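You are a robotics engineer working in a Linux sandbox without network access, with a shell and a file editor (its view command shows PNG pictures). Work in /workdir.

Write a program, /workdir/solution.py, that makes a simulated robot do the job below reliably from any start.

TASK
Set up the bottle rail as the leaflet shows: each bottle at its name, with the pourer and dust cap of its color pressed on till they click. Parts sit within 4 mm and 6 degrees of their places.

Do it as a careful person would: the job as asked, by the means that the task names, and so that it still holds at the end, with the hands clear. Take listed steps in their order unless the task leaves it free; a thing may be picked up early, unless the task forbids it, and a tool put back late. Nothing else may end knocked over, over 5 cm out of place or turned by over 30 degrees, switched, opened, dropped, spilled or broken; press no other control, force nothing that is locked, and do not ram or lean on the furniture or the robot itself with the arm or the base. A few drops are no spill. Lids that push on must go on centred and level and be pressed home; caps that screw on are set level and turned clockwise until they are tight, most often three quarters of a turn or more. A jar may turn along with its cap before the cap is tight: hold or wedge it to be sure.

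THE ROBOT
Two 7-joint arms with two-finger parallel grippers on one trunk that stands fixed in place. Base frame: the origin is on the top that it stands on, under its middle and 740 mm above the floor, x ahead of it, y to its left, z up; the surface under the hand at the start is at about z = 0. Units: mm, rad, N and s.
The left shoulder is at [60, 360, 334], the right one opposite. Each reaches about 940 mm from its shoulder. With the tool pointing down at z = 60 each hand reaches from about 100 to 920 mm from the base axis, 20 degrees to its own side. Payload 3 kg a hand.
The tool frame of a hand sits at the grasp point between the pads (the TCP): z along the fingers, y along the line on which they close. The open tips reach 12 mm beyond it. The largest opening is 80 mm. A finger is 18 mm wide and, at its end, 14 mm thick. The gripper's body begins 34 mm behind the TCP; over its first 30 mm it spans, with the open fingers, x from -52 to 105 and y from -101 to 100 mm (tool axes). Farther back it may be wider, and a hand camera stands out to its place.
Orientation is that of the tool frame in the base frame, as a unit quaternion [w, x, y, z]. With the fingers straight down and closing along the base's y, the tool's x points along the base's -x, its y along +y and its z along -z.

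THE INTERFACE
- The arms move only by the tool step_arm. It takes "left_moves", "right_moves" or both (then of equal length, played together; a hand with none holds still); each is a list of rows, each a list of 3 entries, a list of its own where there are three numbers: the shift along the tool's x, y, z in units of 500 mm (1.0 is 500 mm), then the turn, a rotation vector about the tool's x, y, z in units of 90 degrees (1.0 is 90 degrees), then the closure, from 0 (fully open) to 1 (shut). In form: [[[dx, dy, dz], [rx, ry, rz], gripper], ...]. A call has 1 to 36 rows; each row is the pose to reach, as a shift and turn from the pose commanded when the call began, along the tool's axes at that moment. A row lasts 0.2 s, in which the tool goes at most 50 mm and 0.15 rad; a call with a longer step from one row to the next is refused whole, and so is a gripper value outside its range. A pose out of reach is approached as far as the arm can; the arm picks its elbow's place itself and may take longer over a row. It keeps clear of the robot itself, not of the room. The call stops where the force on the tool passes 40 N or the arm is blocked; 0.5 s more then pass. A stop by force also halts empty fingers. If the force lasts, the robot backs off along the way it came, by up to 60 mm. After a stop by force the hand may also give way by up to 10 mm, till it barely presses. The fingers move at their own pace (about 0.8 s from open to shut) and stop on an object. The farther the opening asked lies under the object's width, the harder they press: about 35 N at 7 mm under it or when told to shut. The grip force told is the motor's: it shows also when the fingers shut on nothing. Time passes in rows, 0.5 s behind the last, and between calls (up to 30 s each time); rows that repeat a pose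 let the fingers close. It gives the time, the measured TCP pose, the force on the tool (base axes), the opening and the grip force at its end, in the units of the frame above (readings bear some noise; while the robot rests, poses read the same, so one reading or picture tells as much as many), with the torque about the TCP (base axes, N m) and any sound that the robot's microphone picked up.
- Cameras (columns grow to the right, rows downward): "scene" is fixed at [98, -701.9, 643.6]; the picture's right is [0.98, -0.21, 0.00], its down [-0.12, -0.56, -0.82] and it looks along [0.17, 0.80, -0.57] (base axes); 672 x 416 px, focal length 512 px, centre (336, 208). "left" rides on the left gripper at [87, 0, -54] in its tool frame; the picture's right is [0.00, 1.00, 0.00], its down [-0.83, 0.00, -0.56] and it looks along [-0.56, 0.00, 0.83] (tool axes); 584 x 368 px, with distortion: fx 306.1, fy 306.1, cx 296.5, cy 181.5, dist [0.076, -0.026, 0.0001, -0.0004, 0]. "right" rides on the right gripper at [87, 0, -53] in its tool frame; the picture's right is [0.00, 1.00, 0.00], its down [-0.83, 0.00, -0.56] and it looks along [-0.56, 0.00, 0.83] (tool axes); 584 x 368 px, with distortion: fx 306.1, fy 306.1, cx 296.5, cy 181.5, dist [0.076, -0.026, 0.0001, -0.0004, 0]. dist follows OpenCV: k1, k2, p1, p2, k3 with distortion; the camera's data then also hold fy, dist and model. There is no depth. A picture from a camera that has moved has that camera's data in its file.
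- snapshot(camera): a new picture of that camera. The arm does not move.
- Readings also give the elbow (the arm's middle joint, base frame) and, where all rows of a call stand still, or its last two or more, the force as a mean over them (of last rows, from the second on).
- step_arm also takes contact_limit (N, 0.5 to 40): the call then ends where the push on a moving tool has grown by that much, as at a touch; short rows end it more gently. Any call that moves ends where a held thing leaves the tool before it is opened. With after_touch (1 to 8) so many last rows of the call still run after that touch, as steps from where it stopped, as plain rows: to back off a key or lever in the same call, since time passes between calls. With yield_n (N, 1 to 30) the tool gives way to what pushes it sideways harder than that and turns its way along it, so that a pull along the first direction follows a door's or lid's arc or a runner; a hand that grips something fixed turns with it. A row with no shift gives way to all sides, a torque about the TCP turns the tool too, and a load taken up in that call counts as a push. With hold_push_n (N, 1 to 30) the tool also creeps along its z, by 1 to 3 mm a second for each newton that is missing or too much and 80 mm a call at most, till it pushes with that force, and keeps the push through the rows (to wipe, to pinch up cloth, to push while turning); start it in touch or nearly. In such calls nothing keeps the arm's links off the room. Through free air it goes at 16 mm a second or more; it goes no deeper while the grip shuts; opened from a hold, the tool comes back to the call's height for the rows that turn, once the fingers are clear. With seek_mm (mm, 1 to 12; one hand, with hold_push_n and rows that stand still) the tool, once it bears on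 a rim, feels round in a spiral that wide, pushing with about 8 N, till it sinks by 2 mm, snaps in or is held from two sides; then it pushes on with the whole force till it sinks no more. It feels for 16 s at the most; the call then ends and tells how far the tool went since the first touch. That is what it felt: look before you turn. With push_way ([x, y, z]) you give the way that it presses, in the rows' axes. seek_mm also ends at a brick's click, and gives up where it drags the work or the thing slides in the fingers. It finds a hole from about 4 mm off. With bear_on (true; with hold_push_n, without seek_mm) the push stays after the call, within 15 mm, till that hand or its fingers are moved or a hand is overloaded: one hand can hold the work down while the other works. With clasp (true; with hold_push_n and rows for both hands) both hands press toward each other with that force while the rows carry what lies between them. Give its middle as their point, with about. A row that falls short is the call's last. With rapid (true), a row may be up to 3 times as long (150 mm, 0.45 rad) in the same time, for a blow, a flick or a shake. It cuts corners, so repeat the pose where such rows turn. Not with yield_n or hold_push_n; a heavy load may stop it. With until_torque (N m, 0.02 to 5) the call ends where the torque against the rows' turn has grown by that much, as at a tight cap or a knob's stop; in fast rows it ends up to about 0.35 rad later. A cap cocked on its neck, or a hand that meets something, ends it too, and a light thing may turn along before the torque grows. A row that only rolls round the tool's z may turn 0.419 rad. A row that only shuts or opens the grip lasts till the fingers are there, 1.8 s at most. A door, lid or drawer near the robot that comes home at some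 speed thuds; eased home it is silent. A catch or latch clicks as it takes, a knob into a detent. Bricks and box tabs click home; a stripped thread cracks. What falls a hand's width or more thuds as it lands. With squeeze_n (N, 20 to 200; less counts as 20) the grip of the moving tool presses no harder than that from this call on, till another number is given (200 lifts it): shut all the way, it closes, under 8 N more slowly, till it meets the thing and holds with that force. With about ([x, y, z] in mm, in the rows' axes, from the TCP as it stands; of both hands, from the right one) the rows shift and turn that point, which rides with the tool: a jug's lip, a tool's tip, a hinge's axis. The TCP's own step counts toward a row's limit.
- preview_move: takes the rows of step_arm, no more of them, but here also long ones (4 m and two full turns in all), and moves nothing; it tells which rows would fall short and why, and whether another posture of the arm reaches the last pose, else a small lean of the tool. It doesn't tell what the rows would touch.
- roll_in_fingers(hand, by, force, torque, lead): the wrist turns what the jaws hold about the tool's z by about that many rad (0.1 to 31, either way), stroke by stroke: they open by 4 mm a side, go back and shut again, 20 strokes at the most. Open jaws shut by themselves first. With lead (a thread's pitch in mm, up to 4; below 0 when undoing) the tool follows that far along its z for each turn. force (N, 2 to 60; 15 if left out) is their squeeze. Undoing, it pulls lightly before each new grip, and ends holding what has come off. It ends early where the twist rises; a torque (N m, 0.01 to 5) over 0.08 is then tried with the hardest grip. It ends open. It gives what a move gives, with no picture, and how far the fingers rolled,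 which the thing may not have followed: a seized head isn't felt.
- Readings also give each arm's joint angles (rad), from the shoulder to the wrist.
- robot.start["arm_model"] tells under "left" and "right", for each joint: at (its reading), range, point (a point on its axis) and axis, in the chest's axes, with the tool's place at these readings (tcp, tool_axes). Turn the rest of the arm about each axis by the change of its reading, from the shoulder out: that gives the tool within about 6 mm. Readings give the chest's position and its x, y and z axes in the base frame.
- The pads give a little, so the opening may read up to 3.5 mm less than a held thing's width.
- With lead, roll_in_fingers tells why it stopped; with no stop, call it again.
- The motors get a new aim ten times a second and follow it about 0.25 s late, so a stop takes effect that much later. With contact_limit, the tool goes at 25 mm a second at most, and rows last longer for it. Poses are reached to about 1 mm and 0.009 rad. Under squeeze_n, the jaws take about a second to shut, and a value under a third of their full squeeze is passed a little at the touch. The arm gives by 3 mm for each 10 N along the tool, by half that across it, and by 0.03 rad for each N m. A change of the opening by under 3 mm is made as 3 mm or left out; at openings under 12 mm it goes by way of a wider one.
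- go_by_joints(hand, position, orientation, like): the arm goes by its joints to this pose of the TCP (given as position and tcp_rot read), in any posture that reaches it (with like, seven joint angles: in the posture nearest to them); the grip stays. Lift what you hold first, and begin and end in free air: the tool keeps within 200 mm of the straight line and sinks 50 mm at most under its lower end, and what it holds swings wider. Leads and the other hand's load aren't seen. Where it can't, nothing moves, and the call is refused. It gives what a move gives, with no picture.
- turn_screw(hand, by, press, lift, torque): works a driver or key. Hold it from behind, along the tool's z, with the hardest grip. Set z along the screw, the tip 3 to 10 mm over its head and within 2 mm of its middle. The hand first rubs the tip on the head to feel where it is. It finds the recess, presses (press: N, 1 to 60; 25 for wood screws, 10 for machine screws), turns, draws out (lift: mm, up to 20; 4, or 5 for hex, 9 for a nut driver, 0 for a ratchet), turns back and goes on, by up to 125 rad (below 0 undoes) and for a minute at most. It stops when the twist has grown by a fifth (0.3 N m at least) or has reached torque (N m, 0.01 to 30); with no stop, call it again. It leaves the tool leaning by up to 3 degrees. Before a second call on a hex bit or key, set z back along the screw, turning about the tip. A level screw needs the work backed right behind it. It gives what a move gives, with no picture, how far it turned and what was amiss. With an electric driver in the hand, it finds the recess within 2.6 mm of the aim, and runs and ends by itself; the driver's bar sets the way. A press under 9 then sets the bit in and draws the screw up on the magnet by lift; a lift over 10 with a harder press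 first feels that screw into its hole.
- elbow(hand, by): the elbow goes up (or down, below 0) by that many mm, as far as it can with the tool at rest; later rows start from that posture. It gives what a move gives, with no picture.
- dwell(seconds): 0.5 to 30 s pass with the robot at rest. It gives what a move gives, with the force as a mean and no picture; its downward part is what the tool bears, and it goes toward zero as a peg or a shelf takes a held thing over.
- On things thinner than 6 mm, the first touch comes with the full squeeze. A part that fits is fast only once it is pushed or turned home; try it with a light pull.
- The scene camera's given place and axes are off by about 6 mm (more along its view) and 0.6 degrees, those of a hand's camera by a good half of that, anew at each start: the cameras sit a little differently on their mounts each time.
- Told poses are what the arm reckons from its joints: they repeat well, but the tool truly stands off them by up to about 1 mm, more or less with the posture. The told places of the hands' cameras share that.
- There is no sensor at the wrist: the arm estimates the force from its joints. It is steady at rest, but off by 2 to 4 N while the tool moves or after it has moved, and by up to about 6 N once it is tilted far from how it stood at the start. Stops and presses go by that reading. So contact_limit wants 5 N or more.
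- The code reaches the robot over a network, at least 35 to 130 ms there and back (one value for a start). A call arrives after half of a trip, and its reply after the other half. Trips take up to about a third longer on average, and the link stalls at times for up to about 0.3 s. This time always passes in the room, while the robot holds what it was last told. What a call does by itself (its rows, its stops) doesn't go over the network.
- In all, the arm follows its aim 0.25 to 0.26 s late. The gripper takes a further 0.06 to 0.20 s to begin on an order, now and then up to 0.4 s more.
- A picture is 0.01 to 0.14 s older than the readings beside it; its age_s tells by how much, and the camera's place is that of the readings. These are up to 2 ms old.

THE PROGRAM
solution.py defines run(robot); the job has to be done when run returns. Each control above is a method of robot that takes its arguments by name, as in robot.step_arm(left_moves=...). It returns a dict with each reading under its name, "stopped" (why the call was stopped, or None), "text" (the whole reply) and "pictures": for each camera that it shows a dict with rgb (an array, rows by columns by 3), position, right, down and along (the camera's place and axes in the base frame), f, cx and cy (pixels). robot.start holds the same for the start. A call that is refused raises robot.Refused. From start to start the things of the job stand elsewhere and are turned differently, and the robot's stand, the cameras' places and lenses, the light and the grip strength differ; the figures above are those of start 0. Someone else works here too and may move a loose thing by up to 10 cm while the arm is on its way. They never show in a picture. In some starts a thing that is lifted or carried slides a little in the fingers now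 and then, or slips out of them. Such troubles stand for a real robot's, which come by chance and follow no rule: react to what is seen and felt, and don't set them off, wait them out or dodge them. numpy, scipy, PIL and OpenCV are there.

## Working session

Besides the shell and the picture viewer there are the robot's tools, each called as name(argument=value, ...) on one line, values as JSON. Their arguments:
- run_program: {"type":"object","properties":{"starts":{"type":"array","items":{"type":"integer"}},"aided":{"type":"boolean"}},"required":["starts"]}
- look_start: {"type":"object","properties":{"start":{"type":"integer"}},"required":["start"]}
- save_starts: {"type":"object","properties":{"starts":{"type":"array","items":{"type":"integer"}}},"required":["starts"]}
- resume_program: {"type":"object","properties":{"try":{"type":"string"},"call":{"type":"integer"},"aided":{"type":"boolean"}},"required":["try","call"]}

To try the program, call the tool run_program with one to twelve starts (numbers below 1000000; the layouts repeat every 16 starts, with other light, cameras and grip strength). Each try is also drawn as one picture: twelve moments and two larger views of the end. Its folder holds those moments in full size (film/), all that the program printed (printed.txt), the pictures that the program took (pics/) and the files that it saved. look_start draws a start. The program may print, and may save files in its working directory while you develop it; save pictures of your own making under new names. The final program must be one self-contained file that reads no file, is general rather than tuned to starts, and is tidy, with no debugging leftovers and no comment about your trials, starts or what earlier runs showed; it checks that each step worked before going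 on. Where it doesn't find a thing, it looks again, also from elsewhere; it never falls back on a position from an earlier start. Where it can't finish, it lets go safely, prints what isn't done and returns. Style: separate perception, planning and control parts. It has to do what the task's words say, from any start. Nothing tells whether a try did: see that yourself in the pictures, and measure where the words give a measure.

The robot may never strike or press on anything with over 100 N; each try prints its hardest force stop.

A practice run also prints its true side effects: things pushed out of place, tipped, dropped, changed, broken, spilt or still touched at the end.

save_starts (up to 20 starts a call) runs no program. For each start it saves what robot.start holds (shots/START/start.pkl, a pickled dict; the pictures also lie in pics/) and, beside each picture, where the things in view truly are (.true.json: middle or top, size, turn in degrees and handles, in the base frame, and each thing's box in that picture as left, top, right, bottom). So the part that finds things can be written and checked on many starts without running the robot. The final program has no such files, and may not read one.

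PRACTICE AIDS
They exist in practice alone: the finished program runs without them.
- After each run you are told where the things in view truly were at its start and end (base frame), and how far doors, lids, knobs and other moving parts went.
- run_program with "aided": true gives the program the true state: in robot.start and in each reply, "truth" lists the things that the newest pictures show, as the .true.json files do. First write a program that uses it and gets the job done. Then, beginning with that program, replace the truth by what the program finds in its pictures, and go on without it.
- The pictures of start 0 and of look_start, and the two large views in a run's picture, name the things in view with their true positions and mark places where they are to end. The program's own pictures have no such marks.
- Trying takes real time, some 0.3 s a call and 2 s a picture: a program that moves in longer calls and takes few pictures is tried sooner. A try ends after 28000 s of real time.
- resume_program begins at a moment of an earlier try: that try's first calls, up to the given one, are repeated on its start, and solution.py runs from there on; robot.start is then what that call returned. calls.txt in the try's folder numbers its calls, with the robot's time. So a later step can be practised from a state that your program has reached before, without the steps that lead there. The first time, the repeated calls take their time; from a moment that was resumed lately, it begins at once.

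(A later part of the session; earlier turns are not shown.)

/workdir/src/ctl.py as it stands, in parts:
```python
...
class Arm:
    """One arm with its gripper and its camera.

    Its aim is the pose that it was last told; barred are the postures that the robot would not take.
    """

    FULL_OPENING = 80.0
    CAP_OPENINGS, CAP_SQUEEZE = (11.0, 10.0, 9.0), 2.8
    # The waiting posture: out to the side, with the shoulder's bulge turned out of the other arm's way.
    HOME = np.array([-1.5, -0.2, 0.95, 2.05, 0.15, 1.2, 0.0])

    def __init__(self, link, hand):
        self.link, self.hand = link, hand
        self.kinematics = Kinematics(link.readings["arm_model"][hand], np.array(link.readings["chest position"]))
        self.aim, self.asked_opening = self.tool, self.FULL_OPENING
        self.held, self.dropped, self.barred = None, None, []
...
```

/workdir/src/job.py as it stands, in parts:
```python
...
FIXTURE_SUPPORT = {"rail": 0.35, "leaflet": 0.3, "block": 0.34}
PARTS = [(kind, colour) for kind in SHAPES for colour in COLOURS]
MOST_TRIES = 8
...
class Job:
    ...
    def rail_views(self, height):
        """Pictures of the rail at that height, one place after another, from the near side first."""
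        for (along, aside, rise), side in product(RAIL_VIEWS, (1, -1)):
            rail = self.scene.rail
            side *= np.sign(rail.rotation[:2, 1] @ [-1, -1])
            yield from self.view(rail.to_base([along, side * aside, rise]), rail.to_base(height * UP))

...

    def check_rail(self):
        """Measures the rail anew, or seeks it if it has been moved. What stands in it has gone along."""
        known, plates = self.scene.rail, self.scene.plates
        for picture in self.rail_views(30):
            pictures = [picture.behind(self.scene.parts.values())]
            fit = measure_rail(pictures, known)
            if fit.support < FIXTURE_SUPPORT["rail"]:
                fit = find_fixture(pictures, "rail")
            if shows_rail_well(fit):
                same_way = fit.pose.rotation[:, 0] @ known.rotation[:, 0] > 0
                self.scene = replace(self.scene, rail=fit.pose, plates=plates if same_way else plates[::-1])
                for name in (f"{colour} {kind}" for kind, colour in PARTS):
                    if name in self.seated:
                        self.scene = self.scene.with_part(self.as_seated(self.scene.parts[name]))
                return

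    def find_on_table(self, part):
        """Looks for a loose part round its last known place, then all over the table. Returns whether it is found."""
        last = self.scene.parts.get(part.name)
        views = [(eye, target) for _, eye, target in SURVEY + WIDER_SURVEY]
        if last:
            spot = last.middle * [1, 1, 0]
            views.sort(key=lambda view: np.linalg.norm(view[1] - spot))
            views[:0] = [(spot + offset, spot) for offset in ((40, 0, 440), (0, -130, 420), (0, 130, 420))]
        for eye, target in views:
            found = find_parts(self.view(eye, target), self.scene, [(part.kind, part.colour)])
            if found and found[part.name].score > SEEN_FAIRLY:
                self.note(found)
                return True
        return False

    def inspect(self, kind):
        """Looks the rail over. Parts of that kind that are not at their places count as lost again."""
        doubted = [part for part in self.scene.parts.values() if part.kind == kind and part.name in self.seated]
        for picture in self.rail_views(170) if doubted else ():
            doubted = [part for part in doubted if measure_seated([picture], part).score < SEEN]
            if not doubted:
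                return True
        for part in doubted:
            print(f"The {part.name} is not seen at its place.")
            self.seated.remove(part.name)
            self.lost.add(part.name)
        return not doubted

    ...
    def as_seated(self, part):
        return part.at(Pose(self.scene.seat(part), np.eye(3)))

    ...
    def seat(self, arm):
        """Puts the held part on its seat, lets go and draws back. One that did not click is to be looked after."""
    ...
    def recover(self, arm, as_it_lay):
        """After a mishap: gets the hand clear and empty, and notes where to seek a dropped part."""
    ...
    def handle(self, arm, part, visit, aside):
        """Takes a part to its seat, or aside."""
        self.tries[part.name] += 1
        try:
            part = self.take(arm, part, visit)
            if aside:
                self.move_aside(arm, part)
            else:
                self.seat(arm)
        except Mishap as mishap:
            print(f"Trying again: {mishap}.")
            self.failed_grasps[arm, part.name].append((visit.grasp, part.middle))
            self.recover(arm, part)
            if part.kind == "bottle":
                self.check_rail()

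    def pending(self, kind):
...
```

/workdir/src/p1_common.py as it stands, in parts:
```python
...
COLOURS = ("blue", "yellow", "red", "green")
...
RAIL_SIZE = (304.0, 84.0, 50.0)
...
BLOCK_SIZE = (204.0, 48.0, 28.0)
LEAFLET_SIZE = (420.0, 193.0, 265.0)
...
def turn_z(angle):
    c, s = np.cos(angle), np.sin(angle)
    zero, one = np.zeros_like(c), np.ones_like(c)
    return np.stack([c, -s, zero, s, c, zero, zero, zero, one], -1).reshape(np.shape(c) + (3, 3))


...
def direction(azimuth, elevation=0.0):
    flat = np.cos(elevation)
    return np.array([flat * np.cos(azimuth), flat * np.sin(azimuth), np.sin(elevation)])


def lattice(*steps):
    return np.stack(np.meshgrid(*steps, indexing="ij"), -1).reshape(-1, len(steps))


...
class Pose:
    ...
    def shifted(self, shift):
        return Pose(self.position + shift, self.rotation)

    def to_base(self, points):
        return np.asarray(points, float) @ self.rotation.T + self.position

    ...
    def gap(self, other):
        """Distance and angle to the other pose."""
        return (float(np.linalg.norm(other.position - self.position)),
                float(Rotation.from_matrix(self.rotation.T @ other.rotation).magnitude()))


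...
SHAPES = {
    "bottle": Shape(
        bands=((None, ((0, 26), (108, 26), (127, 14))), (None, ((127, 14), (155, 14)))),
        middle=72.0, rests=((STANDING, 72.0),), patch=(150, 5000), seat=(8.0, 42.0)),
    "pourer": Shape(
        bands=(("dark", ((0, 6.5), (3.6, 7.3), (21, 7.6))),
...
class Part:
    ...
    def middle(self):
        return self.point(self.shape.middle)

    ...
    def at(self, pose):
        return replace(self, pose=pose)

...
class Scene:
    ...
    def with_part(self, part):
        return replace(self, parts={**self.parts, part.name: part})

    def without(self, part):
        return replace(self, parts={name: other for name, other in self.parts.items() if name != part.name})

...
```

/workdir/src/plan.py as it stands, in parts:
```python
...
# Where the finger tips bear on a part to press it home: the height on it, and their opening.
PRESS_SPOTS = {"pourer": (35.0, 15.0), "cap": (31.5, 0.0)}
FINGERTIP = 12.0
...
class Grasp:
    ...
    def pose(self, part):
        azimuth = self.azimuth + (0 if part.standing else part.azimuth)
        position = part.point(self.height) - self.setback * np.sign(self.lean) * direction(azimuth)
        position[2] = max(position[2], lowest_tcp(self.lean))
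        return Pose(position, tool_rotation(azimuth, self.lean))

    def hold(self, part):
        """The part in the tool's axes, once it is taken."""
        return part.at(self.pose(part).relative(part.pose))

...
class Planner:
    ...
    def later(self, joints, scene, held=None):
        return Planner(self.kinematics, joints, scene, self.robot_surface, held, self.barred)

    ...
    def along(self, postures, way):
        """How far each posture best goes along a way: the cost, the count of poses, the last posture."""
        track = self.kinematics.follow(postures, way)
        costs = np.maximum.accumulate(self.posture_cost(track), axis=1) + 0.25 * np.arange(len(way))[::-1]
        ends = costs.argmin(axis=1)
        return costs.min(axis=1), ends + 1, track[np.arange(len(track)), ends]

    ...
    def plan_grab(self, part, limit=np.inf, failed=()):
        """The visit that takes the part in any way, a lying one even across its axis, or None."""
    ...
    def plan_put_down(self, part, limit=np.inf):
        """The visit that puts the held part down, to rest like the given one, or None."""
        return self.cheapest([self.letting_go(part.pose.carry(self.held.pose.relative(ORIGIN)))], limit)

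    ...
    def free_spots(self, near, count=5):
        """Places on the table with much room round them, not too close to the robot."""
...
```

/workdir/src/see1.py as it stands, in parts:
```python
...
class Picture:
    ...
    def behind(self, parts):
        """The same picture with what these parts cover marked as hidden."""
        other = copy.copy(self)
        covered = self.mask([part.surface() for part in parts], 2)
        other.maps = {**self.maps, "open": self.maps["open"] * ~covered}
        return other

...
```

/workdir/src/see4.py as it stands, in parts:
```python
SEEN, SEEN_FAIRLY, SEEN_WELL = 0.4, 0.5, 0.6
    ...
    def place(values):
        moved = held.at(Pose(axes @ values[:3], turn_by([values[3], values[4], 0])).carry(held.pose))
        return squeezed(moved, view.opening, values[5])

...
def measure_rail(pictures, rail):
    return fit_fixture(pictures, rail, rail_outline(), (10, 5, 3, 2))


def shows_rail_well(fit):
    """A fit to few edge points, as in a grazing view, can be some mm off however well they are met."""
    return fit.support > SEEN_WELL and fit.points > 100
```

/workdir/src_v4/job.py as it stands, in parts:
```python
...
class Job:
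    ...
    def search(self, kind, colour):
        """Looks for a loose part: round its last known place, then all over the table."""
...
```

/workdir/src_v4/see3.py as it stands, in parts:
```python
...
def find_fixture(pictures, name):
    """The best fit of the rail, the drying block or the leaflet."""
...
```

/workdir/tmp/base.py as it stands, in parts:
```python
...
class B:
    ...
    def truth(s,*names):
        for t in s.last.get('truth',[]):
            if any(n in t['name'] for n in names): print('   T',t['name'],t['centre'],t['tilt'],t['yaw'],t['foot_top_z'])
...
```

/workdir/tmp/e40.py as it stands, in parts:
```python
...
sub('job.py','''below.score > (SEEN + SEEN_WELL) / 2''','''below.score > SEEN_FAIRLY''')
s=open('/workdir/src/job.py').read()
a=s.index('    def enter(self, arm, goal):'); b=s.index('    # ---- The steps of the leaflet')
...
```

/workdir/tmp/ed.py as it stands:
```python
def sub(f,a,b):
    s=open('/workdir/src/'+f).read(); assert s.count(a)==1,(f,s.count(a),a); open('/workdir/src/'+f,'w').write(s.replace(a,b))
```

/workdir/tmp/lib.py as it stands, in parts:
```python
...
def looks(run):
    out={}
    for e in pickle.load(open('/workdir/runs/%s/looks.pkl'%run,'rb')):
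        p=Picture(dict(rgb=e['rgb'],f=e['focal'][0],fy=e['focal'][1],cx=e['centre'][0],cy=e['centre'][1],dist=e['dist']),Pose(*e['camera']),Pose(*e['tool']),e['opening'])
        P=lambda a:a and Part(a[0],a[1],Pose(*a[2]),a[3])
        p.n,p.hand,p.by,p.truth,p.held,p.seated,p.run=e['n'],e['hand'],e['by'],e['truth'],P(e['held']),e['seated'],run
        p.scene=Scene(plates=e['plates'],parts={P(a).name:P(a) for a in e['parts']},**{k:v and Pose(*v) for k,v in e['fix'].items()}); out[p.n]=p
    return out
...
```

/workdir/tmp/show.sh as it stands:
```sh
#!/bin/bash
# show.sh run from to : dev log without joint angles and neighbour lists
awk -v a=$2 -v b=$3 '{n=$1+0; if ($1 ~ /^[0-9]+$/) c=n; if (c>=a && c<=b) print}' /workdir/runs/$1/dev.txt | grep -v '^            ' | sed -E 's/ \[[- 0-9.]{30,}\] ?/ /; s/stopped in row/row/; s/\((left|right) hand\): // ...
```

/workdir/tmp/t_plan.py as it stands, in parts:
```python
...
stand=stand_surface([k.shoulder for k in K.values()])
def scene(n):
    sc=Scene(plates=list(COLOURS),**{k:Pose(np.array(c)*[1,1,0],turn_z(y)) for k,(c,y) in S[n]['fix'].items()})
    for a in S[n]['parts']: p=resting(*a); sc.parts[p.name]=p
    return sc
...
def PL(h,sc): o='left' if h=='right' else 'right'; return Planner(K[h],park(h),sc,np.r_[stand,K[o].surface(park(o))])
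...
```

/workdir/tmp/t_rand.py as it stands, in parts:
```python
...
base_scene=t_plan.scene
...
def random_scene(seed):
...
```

```bash
cd /workdir && for r in 027_start71 027_start67; do echo "## $r"; grep -E "HACK|PRESS|sits_on|MISHAP|thud|measure_rail|take_hold" runs/$r/dev.txt | cut -c1-130 | grep -v "measure_rail 0.00"; done
```

```text
## 027_start71
 26   52 measure_rail 0.82 n256 shift [-0.4  0.9  0. ] true [280.0, 112.0, 25.0] got [279.9 111.2   0. ]
 36   72 take_hold 0.68 err(depth,lat,z) [-0.2 -0.7 -0.6] tilt 0/0
 45   84 measure_rail 0.93 n25 shift [1.2 0.8 0. ] true [280.0, 112.0, 25.0] got [281. 112.   0.]
 48   87 measure_rail 0.85 n69 shift [0.9 0.7 0. ] true [280.0, 112.0, 25.0] got [280.8 111.9   0. ]
 50   93 HACK bottle lost
 59  101 sits_on_seat blue bottle True
 62  104 measure_rail 0.82 n200 shift [0.3 0.2 0. ] true [280.0, 112.0, 25.0] got [280.2 111.5   0. ]
 72  120 take_hold 0.83 err(depth,lat,z) [ 0.   0.  -0.6] tilt 0/0
 80  129 measure_rail 0.88 n102 shift [0.3 0.3 0. ] true [280.0, 112.0, 25.0] got [280.5 111.7   0. ]
 83  132 measure_rail 0.86 n220 shift [0.4 0.4 0. ] true [280.0, 112.0, 25.0] got [280.6 111.8   0. ]
 99  176 take_hold 0.89 err(depth,lat,z) [-0.5  0.2 -0.3] tilt 0/0
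113  198 HACK bottle lost
122  208 sits_on_seat green bottle True
125  211 measure_rail 0.86 n99 shift [-0.5 -1.8  0. ] true [280.0, 112.0, 25.0] got [280. 110.   0.]
129  220 measure_rail 0.92 n94 shift [ 0.9 -1.3  0. ] true [280.0, 112.0, 25.0] got [281.4 110.5   0. ]
132  224 measure_rail 0.85 n116 shift [ 0.6 -1.8  0. ] true [280.0, 112.0, 25.0] got [281.2 110.    0. ]
143  242 take_hold 0.67 err(depth,lat,z) [ 0.4  0.5 -0.5] tilt 0/0
153  257 measure_rail 0.90 n81 shift [-0.8  1.4  0. ] true [280.0, 112.0, 25.0] got [280.4 111.4   0. ]
156  260 measure_rail 0.86 n157 shift [-0.7  1.5  0. ] true [280.0, 112.0, 25.0] got [280.4 111.5   0. ]
177  298 take_hold 0.85 err(depth,lat,z) [ 0.4 -0.4 -0.5] tilt 0/0
190  318 HACK no press True 0
199  328 sits_on_seat blue pourer True
208  346 PRESS depth -1.3 clicks 1 lean 0
219  367 take_hold 0.70 err(depth,lat,z) [ 0.5 -0.1 -0.7] tilt 0/0
232  385 HACK no press True 0
241  394 sits_on_seat green pourer True
250  411 PRESS depth -1.3 clicks 1 lean 0
262  429 take_hold 0.90 err(depth,lat,z) [ 0.6 -0.1 -0. ] tilt 68/70
276  451 HACK no press True 0
285  460 sits_on_seat red pourer True
294  477 PRESS depth -1.2 clicks 1 lean 0
305  497 take_hold 0.95 err(depth,lat,z) [-0.4 -1.5  0.5] tilt 68/70
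323  535 take_hold 0.82 err(depth,lat,z) [-0.3  0.3  0.4] tilt 70/70
339  559 PRESS depth -0.7 clicks 1 lean 71
339  559 HACK click hidden
348  569 sits_on_seat yellow pourer True
358  589 PRESS depth -1.5 clicks 0 lean 0
373  612 take_hold 0.89 err(depth,lat,z) [ 0.8 -0.3  0.2] tilt 93/94 yaw -10/-10
391  638 PRESS depth 1.4 clicks 1 lean 55
391  638 HACK click hidden
400  648 sits_on_seat yellow cap True
410  664 PRESS depth 1.1 clicks 0 lean 0
424  691 take_hold 0.92 err(depth,lat,z) [ 1.9  0.4 -0.1] tilt 94/94 yaw 20/20
442  717 HACK no press True 0
453  734 sits_on_seat blue cap True
462  750 PRESS depth 0.5 clicks 1 lean 0
475  774 take_hold 0.89 err(depth,lat,z) [ 1.3  0.4 -0.4] tilt 94/94 yaw -92/-92
492  797 HACK no press True 0
503  815 sits_on_seat green cap True
512  830 PRESS depth 0.6 clicks 1 lean 0
524  856 take_hold 0.92 err(depth,lat,z) [-0.5 -0.3 -0.3] tilt 94/94 yaw 53/53
543  902 take_hold 0.88 err(depth,lat,z) [ 0.2 -0.2 -0.3] tilt 94/93 yaw -169/102
562  926 HACK no press True 0
571  937 sits_on_seat red cap True
580  952 PRESS depth 1.3 clicks 1 lean 0
## 027_start67
 25   49 measure_rail 0.74 n256 shift [-0.8 -0.   0. ] true [334.0, 199.0, 25.0] got [334.7 198.    0. ]
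 35   87 take_hold 0.74 err(depth,lat,z) [ 0.4 -0.3 -0.5] tilt 0/0
 43   98 measure_rail 0.91 n20 shift [-0.6  2.2  0. ] true [334.0, 199.0, 25.0] got [334.2 200.2   0. ]
 46  101 measure_rail 0.91 n46 shift [-1.2  1.5  0. ] true [334.0, 199.0, 25.0] got [333.5 199.4   0. ]
 63  133 take_hold 0.82 err(depth,lat,z) [ 0.8  0.3 -0.3] tilt 0/0
 75  150 measure_rail 0.98 n19 shift [0.5 0.4 0. ] true [334.0, 199.0, 25.0] got [335.2 198.3   0. ]
 91  182 take_hold 0.74 err(depth,lat,z) [ 0.7 -0.4 -0.8] tilt 0/0
100  194 measure_rail 0.83 n59 shift [-0.5  1.8  0. ] true [334.0, 199.0, 25.0] got [334.2 199.7   0. ]
103  198 measure_rail 0.89 n115 shift [-0.5  1.6  0. ] true [334.0, 199.0, 25.0] got [334.2 199.6   0. ]
105  204 HACK bottle lost
114  219 sits_on_seat green bottle True
117  221 measure_rail 0.66 n107 shift [-0.9 -3.2  0. ] true [334.0, 199.0, 25.0] got [333.4 196.3   0. ]
127  252 take_hold 0.81 err(depth,lat,z) [ 1.9  0.3 -0.3] tilt 0/0
140  270 HACK bottle lost
149  284 sits_on_seat blue bottle True
152  286 measure_rail 0.67 n47 shift [-1.1 -1.5  0. ] true [334.0, 199.0, 25.0] got [332.2 194.9   0. ]
155  290 measure_rail 0.94 n51 shift [1.9 4.5 0. ] true [334.0, 199.0, 25.0] got [335.3 200.8   0. ]
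158  294 measure_rail 0.78 n62 shift [2.  1.2 0. ] true [334.0, 199.0, 25.0] got [335.4 197.6   0. ]
161  297 measure_rail 0.96 n73 shift [2.3 4.3 0. ] true [334.0, 199.0, 25.0] got [335.7 200.6   0. ]
165  306 measure_rail 0.62 n52 shift [-4.6 -2.4  0. ] true [334.0, 199.0, 25.0] got [328.8 193.9   0. ]
169  316 measure_rail 0.94 n49 shift [0.8 3.6 0. ] true [334.0, 199.0, 25.0] got [334.1 199.9   0. ]
172  323 measure_rail 0.68 n45 shift [-2.8 -1.8  0. ] true [334.0, 199.0, 25.0] got [330.6 194.6   0. ]
176  329 measure_rail 0.93 n52 shift [3.3 3.7 0. ] true [334.0, 199.0, 25.0] got [336.7 200.    0. ]
190  370 take_hold 0.67 err(depth,lat,z) [ 1.4 -0.4 -0.6] tilt 0/0
203  389 HACK no press True 0
212  398 sits_on_seat green pourer True
221  415 PRESS depth -1.9 clicks 1 lean 0
233  465 take_hold 0.59 err(depth,lat,z) [ 0.5 -0.7 -0. ] tilt 0/0
248  488 PRESS depth -0.4 clicks 1 lean 13
248  488 HACK click hidden
259  507 sits_on_seat yellow pourer True
271  535 PRESS depth -1.4 clicks 0 lean 0
282  564 take_hold 0.62 err(depth,lat,z) [ 0.7 -0.8 -0.5] tilt 0/0
296  587 HACK no press True 0
306  602 sits_on_seat blue pourer True
317  628 PRESS depth -1.5 clicks 1 lean 0
329  646 take_hold 0.85 err(depth,lat,z) [ 0.2  0.6 -0.1] tilt 67/70
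343  667 HACK no press True 0
353  683 sits_on_seat red pourer True
362  701 PRESS depth -0.8 clicks 1 lean 0
377  724 take_hold 0.94 err(depth,lat,z) [ 1.  -0.4 -0. ] tilt 93/94 yaw 58/57
381  729 MISHAP the blue cap slipped out of the fingers
398  766 take_hold 0.77 err(depth,lat,z) [ 0.9  0.5 -0.4] tilt 94/94 yaw -140/-140
416  789 HACK no press True 0
426  802 sits_on_seat red cap True
435  819 PRESS depth 1.0 clicks 1 lean 0
446  838 take_hold 0.86 err(depth,lat,z) [0.3 0.1 0.3] tilt 93/94 yaw 144/144
467  865 PRESS depth 4.5 clicks 1 lean 63
467  865 HACK click hidden
477  879 sits_on_seat yellow cap True
489  904 PRESS depth 1.0 clicks 0 lean 0
503  933 take_hold 0.93 err(depth,lat,z) [ 0.6  0.2 -0.2] tilt 93/94 yaw -157/-157
506  939 MISHAP a move was refused: it found no way there; nothing moved
521  957 HACK no press True 0
531  971 sits_on_seat green cap True
540  987 PRESS depth -0.3 clicks 1 lean 0
551 1004 take_hold 0.93 err(depth,lat,z) [ 1.1 -0.1 -0.2] tilt 94/93 yaw 63/-29
568 1030 HACK no press True 0
578 1043 sits_on_seat blue cap True
588 1065 PRESS depth -0.5 clicks 1 lean 15
```

```bash
cd /workdir/tmp && export OMP_NUM_THREADS=1 OPENBLAS_NUM_THREADS=1 && cat > t_rail2.py <<'EOF'
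from lib import *
import glob
def job(r):
    out=[]; rng=np.random.default_rng(0)
    for p in looks(r).values():
        if 'rail_views' not in p.by or 'bottle rail' not in p.truth: continue
        t=np.array(p.truth['bottle rail']['centre'])*[1,1,0]
        if 'read_rail' in p.by:
            f=measure_rail([p],p.scene.rail); out.append(('first',f.support,f.points,np.linalg.norm(f.pose.position-t)))
        elif 'check_rail' in p.by:
            f=measure_rail([p.behind(p.scene.parts.values())],p.scene.rail); out.append(('same',f.support,f.points,np.linalg.norm(f.pose.position-t)))
            f=find_fixture([p],'rail'); out.append(('find',f.support,f.points,np.linalg.norm(f.pose.position-t)))
            d=direction(rng.uniform(0,7))*rng.uniform(30,100)
            f=measure_rail([p.behind([q.at(q.pose.shifted(d)) for q in p.scene.parts.values()])],p.scene.rail.shifted(d)); out.append(('moved',f.support,f.points,np.linalg.norm(f.pose.position-t)))
        p.__dict__.pop('maps',None)
    return out
from multiprocessing import Pool
R=sum(Pool(2).map(job,[r.split('/')[-2] for r in sorted(glob.glob('/workdir/runs/02[2-7]_*/looks.pkl'))]),[])
for k in ('first','same','find','moved'): print(k,' '.join('%.2f/%d/%.1f'%r[1:] for r in R if r[0]==k))
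EOF
timeout 570 python3 t_rail2.py; cd ..; tmp/show.sh 027_start67 374 384; tmp/show.sh 027_start67 500 512
```

```text
first 0.86/256/1.0 0.82/250/2.9 0.79/256/0.8 0.86/256/0.9 0.82/256/1.7 0.73/256/1.6 0.79/256/0.8 0.89/256/1.2 0.93/256/2.1 0.92/256/1.6 0.80/256/2.0 0.78/256/1.4 0.88/256/0.9 0.76/256/1.4 0.87/256/0.7 0.80/256/0.7 0.89/256/0.9 0.87/256/0.9 0.79/256/1.3 0.87/256/0.4 0.95/256/1.8 0.74/256/1.3 0.82/256/0.8
same 0.66/107/2.7 0.67/47/4.5 0.94/51/2.2 0.78/62/2.0 0.96/73/2.3 0.62/52/7.3 0.94/49/0.9 0.68/45/5.6 0.93/52/2.9 0.82/200/0.6 0.86/99/2.0 0.92/94/2.1 0.85/116/2.3
find 0.47/256/1.5 0.37/256/1.6 0.56/256/1.9 0.43/256/1.9 0.58/256/2.1 0.44/256/0.8 0.52/256/0.7 0.28/256/5.6 0.54/256/2.4 0.72/256/0.6 0.51/256/1.7 0.63/256/2.0 0.56/256/2.1
moved 0.09/117/42.4 0.20/74/24.7 0.22/42/95.0 0.11/113/74.2 0.11/44/104.2 0.28/75/38.2 0.33/64/35.9 0.18/45/47.1 0.04/43/70.4 0.04/212/49.7 0.25/128/27.0 0.26/88/96.8 0.07/132/76.3
376  722   st l 1  [313.4, -256.7, 42.6] F [0.0, 0.7, -1.7] w 37.9 0.1 
377  724   st l 7 8.0 [305.4, -269.8, 16.1] F [2.4, -0.4, 0.1] w 37.9 0.0 
377  724 take_hold 0.94 err(depth,lat,z) [ 1.  -0.4 -0. ] tilt 93/94 yaw 58/57
378  725   st l 1  [305.8, -269.6, 16.2] F [2.1, -0.2, 0.9] w 12.0 2.8 
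379  726   st l 1  [305.8, -269.6, 16.3] F [2.4, -0.1, 1.3] w 8.8 12.9  STOP row 1 the held thing left the tool; the commanded pose is now the measured one
380  729   st l 10  [331.2, -229.0, 248.5] F [-1.0, -1.6, -0.9] w 9.7 0.1 
381  729 MISHAP the blue cap slipped out of the fingers
382  731   gj l [553. -24. 411.] dq 0.57 dt 2.3 off 0.10 
383  735   gj l [522. 610. 389.] dq 2.02 dt 3.9 off 0.08 
384  738   gj r [ 399. -255.  344.] dq 1.20 dt 2.8 off 0.00 
502  931   st l 1  [249.0, -81.3, 42.1] F [0.1, -1.3, 1.8] w 37.9 0.1 
503  933   st l 7 8.0 [264.0, -75.3, 15.7] F [1.4, 0.3, 0.6] w 37.9 0.1 
503  933 take_hold 0.93 err(depth,lat,z) [ 0.6  0.2 -0.2] tilt 93/94 yaw -157/-157
504  934   st l 1  [264.0, -75.2, 15.6] F [1.3, 0.3, 0.9] w 12.0 3.3 
505  937   st l 10  [219.8, -93.7, 248.4] F [-0.9, -0.2, 1.6] w 11.9 2.7 
506  939   gj l [270. -47. 243.] dq 0.41 dt 2.2 off 0.02 
506  939 MISHAP a move was refused: it found no way there; nothing moved
506  939   REFUSED go_by_joints left a move was refused: it found no way there; nothing moved [405.9948535930396, 104.17477542304314, 296.61348846610474] [-0.228822578722
507  941   gj l [297.   7. 224.] dq 0.74 dt 2.1 off 0.02 
508  943   gj l [406. 104. 297.] dq 0.74 dt 1.9 off 0.03 
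510  944 measure_held green cap 0.89 shift [ 0.1 -0.   0.6] turn 0.1 err(depth,lat,z) [-0.1 -0.6 -0.2] tilt 0/1
511  946   st l 2  [406.0, 103.8, 274.8] F [-2.5, -1.4, 3.8] w 11.8 2.3 
```

```bash
cd /workdir && python3 - <<'EOF'
import glob,re
for f in sorted(glob.glob('runs/02[0-7]_*/dev.txt')):
    L=open(f).read().split('\n'); cur=None; out=[]
    for i,l in enumerate(L):
        if '==== choose' in l: cur=l
        if 'take_hold' in l and cur and ' cap ' in cur:
            W=[]; end=''
            for m in L[i+1:]:
                if '==== choose' in m: break
                g=re.search(r' st [lr] (\d+) (\S*) \[.*?\] F \[.*?\] w ([\d.]+) ([\d.]+)',m)
                if g and len(W)<4: W.append('%s:%s/%s'%(g[1],g[3],g[4])+('!' if 'left the tool' in m else ''))
                if 'MISHAP' in m and 'refused' not in m: end+=' '+m.split('MISHAP')[1]
            out.append('   '+' '.join(re.findall(r'lean -?\d+|aside',cur))+' '+' '.join(W)+end)
    if out and ('027' in f): print(f); print('\n'.join(out))
    elif out: print(f.split('/')[1],' | '.join(o.split()[-4] if 'the' not in o else o.strip() for o in out))
EOF
grep -n "truth moved" runs/027_start67/dev.txt | grep -i "blue dust"; sed -n '/^379 /p' runs/027_start67/calls.txt
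```

```text
022_start52 1:11.9/3.1 | 1:11.9/2.4 | 1:10.8/3.6 | 1:29.7/0.4 | 1:9.8/6.0
022_start53 1:12.9/2.5 | 1:12.9/1.8 | 1:14.1/5.5 | aside lean 0 1:28.9/0.0 1:24.8/0.0 1:20.7/0.0 1:17.0/0.1  the yellow cap slipped out of the fingers | 1:12.2/2.6
022_start54 1:11.2/4.5 | 1:13.0/3.1 | lean -30 1:12.5/1.9 10:12.3/2.9! 1:12.1/2.1 1:12.2/1.8  the left arm stopped short | 1:14.6/0.8 | 1:12.2/2.4
022_start55 1:12.1/2.5 | 1:12.1/2.4 | 1:12.1/3.5 | 1:10.8/4.8 | 1:13.6/9.6
022_start58 1:10.5/6.3 | 1:11.9/1.6 | 1:10.5/5.5 | 1:10.5/6.2
022_start59 1:12.2/1.9 | 1:10.3/4.4 | lean 15 1:10.6/4.5 10:10.6/5.1 2:10.6/5.0 10:10.6/4.9  the yellow cap is not seen well in the fingers | 1:12.5/2.5 | 1:10.6/4.5
024_start60 1:10.0/7.3 | 1:10.7/4.3 | 1:10.7/4.6 | 1:12.6/5.2 | 1:13.3/7.8
024_start62 1:10.4/6.2 | 1:10.9/5.8 | 1:12.1/2.8 | 1:19.0/0.0 | 1:10.9/4.3
024_start63 1:10.6/4.8 | 1:10.6/4.5 | lean -38 1:11.0/3.3 10:11.0/3.6 2:11.2/4.1 3:11.4/0.1  the blue cap slipped out of the fingers | 1:12.2/3.3 | 1:21.6/0.0 | 1:12.2/2.7
024_start64 1:11.9/2.8 | 1:11.9/3.3 | 1:11.9/3.2 | 1:29.7/0.7 | 1:10.2/4.9
024_start65 1:10.1/7.9 | 1:11.5/3.1 | 1:11.2/4.4 | 1:10.1/5.4
024_start67 1:12.3/3.7 | 1:10.5/4.5 | 1:11.2/3.3 | 1:11.8/3.5
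runs/027_start67/dev.txt
   lean -30 1:12.0/2.8 1:8.8/12.9! 10:9.7/0.1 1:79.9/0.1  the blue cap slipped out of the fingers
   lean -15 1:11.9/2.7 1:11.3/4.1 9:11.3/4.5 2:11.2/4.6
   lean -30 1:15.8/0.0 1:11.8/2.0 1:9.7/6.7! 10:10.8/3.7
   lean -30 1:12.0/3.3 10:11.9/2.7 2:11.8/2.3 3:11.8/1.7
   lean -38 1:13.7/9.7 10:13.9/9.7 2:13.9/10.2 3:13.9/10.3
runs/027_start71/dev.txt
   lean -38 1:11.7/3.8 10:11.7/3.7 2:11.7/4.0 3:11.7/3.3
   lean -15 1:11.3/2.4 1:10.6/4.1 9:10.6/4.0 2:10.6/4.3
   lean 0 1:11.5/3.3 8:11.5/2.7 2:11.5/3.4 3:11.5/2.4
   aside lean -35 1:11.9/3.0 10:11.9/3.2 10:11.9/2.7 7:11.9/3.0
   lean 0 1:11.9/2.5 1:13.0/9.1 8:13.7/12.9 2:13.7/13.9
599:572 1033   (truth moved) blue dust cap [265.0, 284.0, 220.0] -> [265.0, 285.0, 200.0] 0
379 725.9 s step_arm
```

```bash
cd /workdir/tmp && cat > e42.py <<'EOF'
from ed import sub
sub('ctl.py','(11.0, 10.0, 9.0), 2.8','(11.0, 10.4, 9.8), 2.0')
sub('plan.py','"pourer": (35.0, 15.0)','"pourer": (36.0, 15.0)')
s=open('/workdir/src/job.py').read()
a=s.index('    def check_rail(self):'); b=s.index('    def find_on_table')
s=s[:a]+'''    def check_rail(self):
        """Seeks the rail if it is no longer where it was. What stands in it has gone along."""
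        known, plates = self.scene.rail, self.scene.plates
        for picture in self.rail_views(30):
            if measure_rail([picture.behind(self.scene.parts.values())], known).support > SEEN_FAIRLY:
                return
            fit = find_fixture([picture], "rail")
            if fit.support > FIXTURE_SUPPORT["rail"] and fit.pose.gap(known)[0] < 130:
                same_way = fit.pose.rotation[:, 0] @ known.rotation[:, 0] > 0
                self.scene = replace(self.scene, rail=fit.pose, plates=plates if same_way else plates[::-1])
                for name in (f"{colour} {kind}" for kind, colour in PARTS):
                    if name in self.seated:
                        self.scene = self.scene.with_part(self.as_seated(self.scene.parts[name]))
                return

'''+s[b:]
open('/workdir/src/job.py','w').write(s)
sub('see4.py','''


def shows_rail_well(fit):
    """A fit to few edge points, as in a grazing view, can be some mm off however well they are met."""
    return fit.support > SEEN_WELL and fit.points > 100''','')
sub('job.py','if shows_rail_well(fit):','if fit.support > SEEN_WELL and fit.points > LEAST_RAIL_POINTS:')
sub('job.py','''PARTS = [(kind''','''# A fit of the rail to fewer edge points, as in a grazing view, can be some mm off however well they are met.
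LEAST_RAIL_POINTS = 100
PARTS = [(kind''')
sub('job.py','''            self.recover(arm, part)
            if part.kind == "bottle":
                self.check_rail()
''','''            self.recover(arm, part)
            if self.tries[part.name] > 1:
                self.check_rail()
''')
sub('job.py','''        for part in doubted:
            print(f"The {part.name} is not seen at its place.")
            self.seated.remove(part.name)
''','''        if doubted:
            self.check_rail()
        for part in doubted:
            print(f"The {part.name} is not seen at its place.")
            self.seated.remove(part.name)
''')
EOF
python3 e42.py; cat rand1.txt | cut -c1-260
```

```text
100  |yp HARD 4.7 [348. -85.] r a165 l-35 h30 c1.7 -> [ 405. -363.] 8s+8s  |yc HARD None [133. -62.] l a195 l-20 h16 c2.2 -> [ 314. -175.] 12s+4s |gc HARD None [ 162. -236.] l a15 l-35 h16 c1.7 -> [ 325. -233.] 13s+32s  132s
101   |bc HARD None [ 216. -319.] l a90 l-35 h16 c2.9 -> [ 552. -315.] 24s+5s |yc HARD None [ 149. -196.] l a195 l-20 h16 c1.5 -> [345. 349.] 46s+52s  304s
102   |rcR l-15 s79 h19 o35 c3.4 w1 |bc HARD None [ 159. -248.] l a0 l20 h16 c1.2 -> [ 309. -405.] 15s+6s |yc HARD None [274. -49.] l a150 l-35 h16 c2.2 -> [ 320. -402.] 24s+3s  261s
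103  |rp HARD 5.4 [ 280. -358.] l a180 l-20 h38 c1.4 -> [365. 262.] 13s+10s  |bcR l-30 s64 h19 o37 c3.9 w2 |gcL l0 s94 h19 o35 c3.0 w2 |rc HARD None [255. -18.] l a180 l-35 h16 c1.1 -> [385. 285.] 24s+9s  190s
104  |bpR l-15 s77 h30 o42 c3.0 w1  |bc HARD 5.3 [ 310. -357.] r a180 l-20 h16 c1.5 -> [ 309. -435.] 28s+49s |rc HARD None [461. -95.] NO GRAB 199s
105   |bc HARD None [ 147. -237.] l a0 l20 h16 c1.1 -> [ 319. -323.] 15s+33s  129s
106  |rp HARD None [ 261. -373.] r a180 l-35 h30 c1.1 -> [ 329. -432.] 16s+51s  |bcL l0 s94 h19 o35 c3.6 w2 |gcL l0 s94 h19 o28 c3.6 w2  197s
107   |bcR l-15 s79 h19 o35 c4.1 w2 |rcR l0 s94 h19 o35 c3.4 w2  148s
108   |rcL l-15 s79 h19 o35 c3.7 w2 |bc HARD None [ 147. -256.] l a90 l20 h16 c3.7 -> [ 306. -335.] 5s+5s  65s
109   |rcL l0 s94 h19 o35 c4.4 w2 |gcL l0 s94 h19 o35 c3.6 w2 |bc HARD None [ 189. -248.] l a180 l-35 h16 c1.1 -> None 7s+1s  57s
110   |bc HARD None [ 141. -192.] l a90 l12 h16 c2.0 -> [ 298. -261.] 8s+3s |yc HARD 5.4 [196.  89.] r a0 l12 h16 c0.5 -> [ 318. -257.] 10s+11s  97s
111   |yc HARD None [215.  -7.] r a0 l12 h16 c1.2 -> [ 325. -274.] 9s+8s  64s
112  |yp HARD None [457. -86.] r a180 l-20 h30 c1.9 -> [ 612. -305.] 4s+3s  |bc HARD None [ 231. -173.] l a165 l0 h16 c2.1 -> [324. 335.] 10s+9s |yc HARD None [215. -58.] l a105 l12 h16 c2.7 -> [305. 315.] 12s+13s |rc HARD None [245.  -8.] l a90 l12 h16 c2.9 -
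113  |gpR l0 s70 h51 o28 c4.4 w2 |yp HARD None [477. -30.] NO GRAB|rp HARD None [ 507. -275.] l a180 l-35 h30 c1.0 -> [412. 264.] 4s+8s  |rcR l0 s94 h19 o35 c4.5 w1  57s
114   |bc HARD None [ 101. -214.] l a90 l20 h16 c2.7 -> [359. 363.] 6s+19s |gc HARD None [ 192. -237.] l a195 l-35 h16 c1.9 -> [ 414. -445.] 7s+2s  76s
115   |bcL l-15 s79 h19 o35 c3.1 w2 |rcL l-15 s79 h19 o35 c3.4 w2  47s
116   |ycL l0 s94 h19 o35 c3.8 w2 |bc HARD None [ 202. -328.] l a0 l20 h16 c1.8 -> [ 311. -405.] 5s+4s |gc HARD None [ 220. -260.] l a0 l12 h16 c0.7 -> [ 317. -284.] 8s+7s  69s
117   |rcR l-15 s79 h19 o35 c3.3 w1 |bc HARD None [ 220. -399.] r a180 l-35 h16 c1.8 -> [ 498. -420.] 6s+3s |yc HARD None [132. -62.] l a30 l-20 h16 c3.1 -> [323. 261.] 7s+5s |gc HARD None [ 218. -302.] l a270 l-35 h16 c2.5 -> [ 495. -274.] 5s+5s  63s
118  |rpR l15 s85 h30 o49 c3.1 w1  |bc HARD None [ 216. -254.] l a0 l12 h16 c0.6 -> [ 240. -182.] 6s+2s  51s
119  |ypR l15 s85 h38 o49 c3.5 w2  |rc HARD None [246.  -4.] l a30 l-35 h16 c2.3 -> [325. 306.] 12s+5s  61s
120   |gcR l-38 s56 h19 o37 c3.1 w1 |bc HARD None [ 218. -384.] r a195 l-35 h16 c2.7 -> [ 304. -396.] 7s+5s |yc HARD None [ 155. -264.] l a270 l20 h16 c3.7 -> [ 325. -411.] 5s+2s |rc HARD None [366. -23.] r a270 l0 h16 c2.0 -> [ 584. -304.] 10s+2s  67s
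121   |bc HARD None [  95. -199.] l a0 l12 h16 c0.7 -> [ 317. -284.] 6s+6s  61s
122  |rp HARD None [ 250. -356.] r a180 l-35 h30 c1.8 -> [ 297. -367.] 4s+12s  |bcL l-15 s79 h19 o28 c3.7 w2 |yc HARD None [ 203. -260.] l a270 l12 h16 c2.4 -> None 7s+1s  74s
123   |bcR l-15 s79 h19 o35 c3.3 w1  88s
124    65s
125  |rp HARD 4.8 [ 479. -358.] r a0 l12 h30 c0.6 -> [ 456. -431.] 3s+15s  |bc HARD None [ 201. -302.] l a270 l20 h16 c3.2 -> [ 344. -423.] 6s+2s |yc HARD None [ 249. -122.] l a90 l-20 h16 c2.8 -> [500. 281.] 7s+12s |rc HARD None [ 282. -159.] r a0 l0 h16 c2.0
126   |rcL l-15 s79 h19 o35 c3.2 w2 |yc HARD None [241.  37.] l a180 l-35 h16 c1.0 -> [ 296. -244.] 8s+4s  65s
127  |bp HARD None [ 485. -139.] l a180 l-20 h30 c2.4 -> [ 595. -221.] 2s+8s  |yc HARD None [236.   4.] r a90 l12 h16 c2.8 -> [ 323. -338.] 9s+10s |rc HARD None [240. -47.] r a165 l-35 h16 c1.6 -> [ 322. -340.] 11s+11s  89s
128   |bc HARD None [ 233. -269.] l a180 l-20 h16 c0.6 -> [ 539. -342.] 7s+5s |yc HARD None [108. -92.] l a0 l20 h16 c1.7 -> [322. 259.] 9s+13s |rc HARD None [260. -39.] l a75 l20 h16 c3.6 -> [323. 258.] 9s+14s  111s
```

```bash
cd /workdir/tmp && export OMP_NUM_THREADS=1 OPENBLAS_NUM_THREADS=1 && cat > t_gaps.py <<'EOF'
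from t_plan import *
import t_rand
def fill(size): return lattice(np.linspace(-.5,.5,90),np.linspace(-.5,.5,40),[0])*size
def gaps(sc):
    T={k:cKDTree(getattr(sc,k).to_base(fill(s))[:,:2]) for k,s in (('leaflet',LEAFLET_SIZE),('rail',RAIL_SIZE),('block',BLOCK_SIZE))}
    T['stand']=cKDTree(stand[stand[:,2]<160,:2])
    for p in sc.parts.values():
        if p.kind=='pourer' and p.standing: continue
        d={k:t.query(p.middle[:2])[0] for k,t in T.items()}
        d['part']=min(np.linalg.norm((p.middle-q.middle)[:2]) for q in sc.parts.values() if q is not p)
        yield p,d
R=[x for n in range(16) for x in gaps(t_rand.base_scene(n))]
for kind in SHAPES:
    print(kind)
    for k in R[0][1]: print('  ',k,np.sort([d[k] for p,d in R if p.kind==kind])[:10].round())
for n in (104,113,109,122):
    sc=t_rand.random_scene(n)
    print(n,[(p.name,p.middle[:2].round().tolist(),{k:round(v) for k,v in d.items()},round(np.degrees(p.azimuth))) for p,d in gaps(sc) if p.name=={104:'red cap',113:'yellow pourer',109:'blue cap',122:'yellow cap'}[n]], 'leaflet',sc.leaflet.position.round(),np.degrees(np.arctan2(*sc.leaflet.rotation[1::-1,0])).round())
EOF
python3 t_gaps.py
```

```text
bottle
   leaflet [ 65.  67.  71.  90.  91.  94.  95. 100. 101. 107.]
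   rail [ 52.  66.  73.  78.  79.  81.  84.  87. 104. 112.]
   block [283. 286. 310. 337. 361. 362. 362. 369. 374. 382.]
   stand [32. 45. 46. 53. 53. 58. 60. 60. 68. 82.]
   part [ 86.  86.  93.  93.  94.  94.  97.  99.  99. 104.]
pourer
   leaflet [ 51.  52.  66.  66.  76.  78.  92.  96. 101. 110.]
   rail [ 76.  80.  88. 106. 129. 134. 139. 146. 158. 187.]
   block [23. 24. 25. 29. 36. 38. 43. 58. 60. 63.]
   stand [ 71. 128. 143. 173. 181. 197. 264. 269. 274. 287.]
   part [57. 57. 59. 59. 60. 60. 67. 84. 89. 91.]
cap
   leaflet [146. 152. 156. 164. 196. 212. 213. 219. 224. 224.]
   rail [42. 63. 64. 71. 71. 77. 77. 79. 83. 88.]
   block [40. 46. 48. 50. 53. 56. 56. 58. 63. 67.]
   stand [41. 41. 43. 49. 51. 59. 60. 67. 69. 77.]
   part [53. 53. 60. 60. 61. 61. 64. 65. 65. 68.]
104 [('red cap', [461.0, -95.0], {'leaflet': 59, 'rail': 47, 'block': 95, 'stand': 383, 'part': 123}, -22)] leaflet [623.  90.   0.] -92.0
113 [('yellow pourer', [477.0, -30.0], {'leaflet': 45, 'rail': 45, 'block': 138, 'stand': 419, 'part': 97}, -97)] leaflet [619.  -8.   0.] -90.0
109 [('blue cap', [189.0, -248.0], {'leaflet': 310, 'rail': 221, 'block': 170, 'stand': 73, 'part': 77}, 168)] leaflet [602.  11.   0.] -93.0
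122 [('yellow cap', [203.0, -260.0], {'leaflet': 328, 'rail': 305, 'block': 186, 'stand': 76, 'part': 107}, -49)] leaflet [579.  67.   0.] -82.0
```

```bash
cd /workdir/tmp && export OMP_NUM_THREADS=1 OPENBLAS_NUM_THREADS=1 && cat > t_aside.py <<'EOF'
from t_plan import *
import t_rand
def upto(n,name):
    sc=t_rand.random_scene(n); kind=name.split()[1]
    for k in SHAPES:
        for c in COLOURS:
            p=sc.parts[c+' '+k]
            if k==kind: return sc
            sc.parts[p.name]=p.at(Pose(sc.seat(p),np.eye(3)))
if __name__=='__main__':
  for n,name in ((109,'blue cap'),(122,'yellow cap')):
    sc=upto(n,name); p=sc.parts[name]
    for q in list(sc.parts.values()):
        if q.kind=='cap' and q is not p: sc.parts[q.name]=q.at(Pose(sc.seat(q),np.eye(3)))
    print(n,'rail',sc.rail.position.round(),'block',sc.block.position.round())
    for h in K:
        v=PL(h,sc).plan_grab(p)
        if not v: print(h,'none'); continue
        print(h,v.grasp,v.cost)
        car=PL(h,sc).later(v.posture,sc.without(p),v.grasp.hold(p))
        for spot in car.free_spots(p.middle,9):
            o=[]
            for turn in np.radians(np.arange(0,360,45)):
                m=p.at(Pose(np.r_[spot,p.pose.position[2]],turn_z(turn)@p.pose.rotation)); put=car.plan_put_down(m)
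                o.append('%.1f'%put.cost if put else '-')
            print('  ',spot,o)
EOF
timeout 570 python3 t_aside.py
```

```text
109 rail [255. 126.   0.] block [ 384. -190.    0.]
left Grasp(azimuth=np.float64(3.141592653589793), lean=np.float64(-0.6108652381980153), height=16, setback=0.0) 1.1168897072485098
   [ 310. -430.] ['-', '-', '-', '-', '-', '-', '-', '-']
   [ 410. -450.] ['-', '-', '-', '-', '-', '-', '-', '-']
   [ 510. -390.] ['-', '-', '-', '-', '-', '-', '-', '-']
   [ 590. -450.] ['-', '-', '-', '-', '-', '-', '-', '-']
   [ 590. -330.] ['-', '-', '-', '-', '-', '-', '-', '-']
   [410. 350.] ['0.4', '0.4', '0.6', '1.3', '-', '1.9', '0.9', '0.5']
   [310. 430.] ['0.9', '0.8', '1.3', '2.4', '-', '-', '-', '1.5']
   [510. 370.] ['0.7', '0.4', '0.4', '0.6', '1.0', '0.6', '0.9', '-']
   [410. 450.] ['0.4', '0.4', '0.5', '0.9', '1.4', '1.3', '1.2', '0.5']
right Grasp(azimuth=np.float64(3.141592653589793), lean=np.float64(-0.6108652381980153), height=16, setback=0.0) 1.9501661924397746
   [ 310. -430.] ['0.7', '1.0', '-', '-', '-', '2.5', '1.7', '0.9']
   [ 410. -450.] ['0.4', '0.4', '0.7', '1.4', '1.9', '1.2', '0.6', '0.4']
   [ 510. -390.] ['0.4', '0.5', '1.0', '0.6', '0.8', '0.7', '0.5', '0.4']
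   [ 590. -450.] ['-', '-', '0.6', '0.6', '0.7', '0.6', '0.5', '0.7']
   [ 590. -330.] ['-', '-', '-', '-', '1.2', '0.8', '0.5', '0.7']
   [410. 350.] ['-', '-', '-', '-', '-', '-', '-', '0.7']
   [310. 430.] ['-', '-', '-', '-', '-', '-', '-', '-']
   [510. 370.] ['-', '-', '-', '-', '-', '2.0', '1.7', '-']
   [410. 450.] ['-', '-', '-', '-', '-', '-', '-', '-']
122 rail [303.  79.   0.] block [ 392. -160.    0.]
left Grasp(azimuth=np.float64(4.71238898038469), lean=np.float64(0.20943951023931956), height=16, setback=0.0) 2.366478464602527
   [ 310. -390.] ['-', '-', '-', '-', '-', '-', '-', '-']
   [ 410. -410.] ['-', '-', '-', '-', '-', '-', '-', '-']
   [ 510. -390.] ['-', '-', '-', '-', '-', '-', '-', '-']
   [ 570. -310.] ['-', '-', '-', '-', '-', '-', '-', '-']
   [ 590. -450.] ['-', '-', '-', '-', '-', '-', '-', '-']
   [310. 290.] ['-', '2.1', '1.7', '1.8', '1.6', '2.2', '-', '-']
   [ 270. -270.] ['1.5', '0.7', '0.8', '2.0', '-', '-', '1.5', '0.9']
   [310. 390.] ['-', '2.5', '1.8', '2.6', '2.4', '1.9', '-', '-']
   [410. 410.] ['0.4', '0.5', '0.8', '1.7', '1.6', '-', '0.7', '0.4']
right Grasp(azimuth=np.float64(1.5707963267948966), lean=np.float64(-0.6108652381980153), height=16, setback=0.0) 3.0791857463337466
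   [ 310. -390.] ['0.8', '-', '-', '-', '-', '-', '0.9', '0.6']
   [ 410. -410.] ['0.4', '0.6', '1.5', '2.3', '1.7', '0.7', '0.4', '0.4']
   [ 510. -390.] ['0.4', '0.5', '0.5', '0.9', '0.6', '0.4', '0.4', '0.5']
   [ 570. -310.] ['1.4', '-', '1.3', '0.7', '0.6', '0.5', '0.6', '-']
   [ 590. -450.] ['-', '0.7', '0.5', '1.2', '0.6', '0.4', '0.9', '-']
   [310. 290.] ['-', '-', '-', '-', '-', '-', '1.4', '1.0']
   [ 250. -230.] ['0.8', '1.5', '-', '-', '-', '-', '-', '1.1']
   [310. 390.] ['-', '-', '-', '-', '-', '2.7', '1.2', '-']
   [410. 410.] ['-', '-', '-', '-', '-', '-', '-', '-']
```

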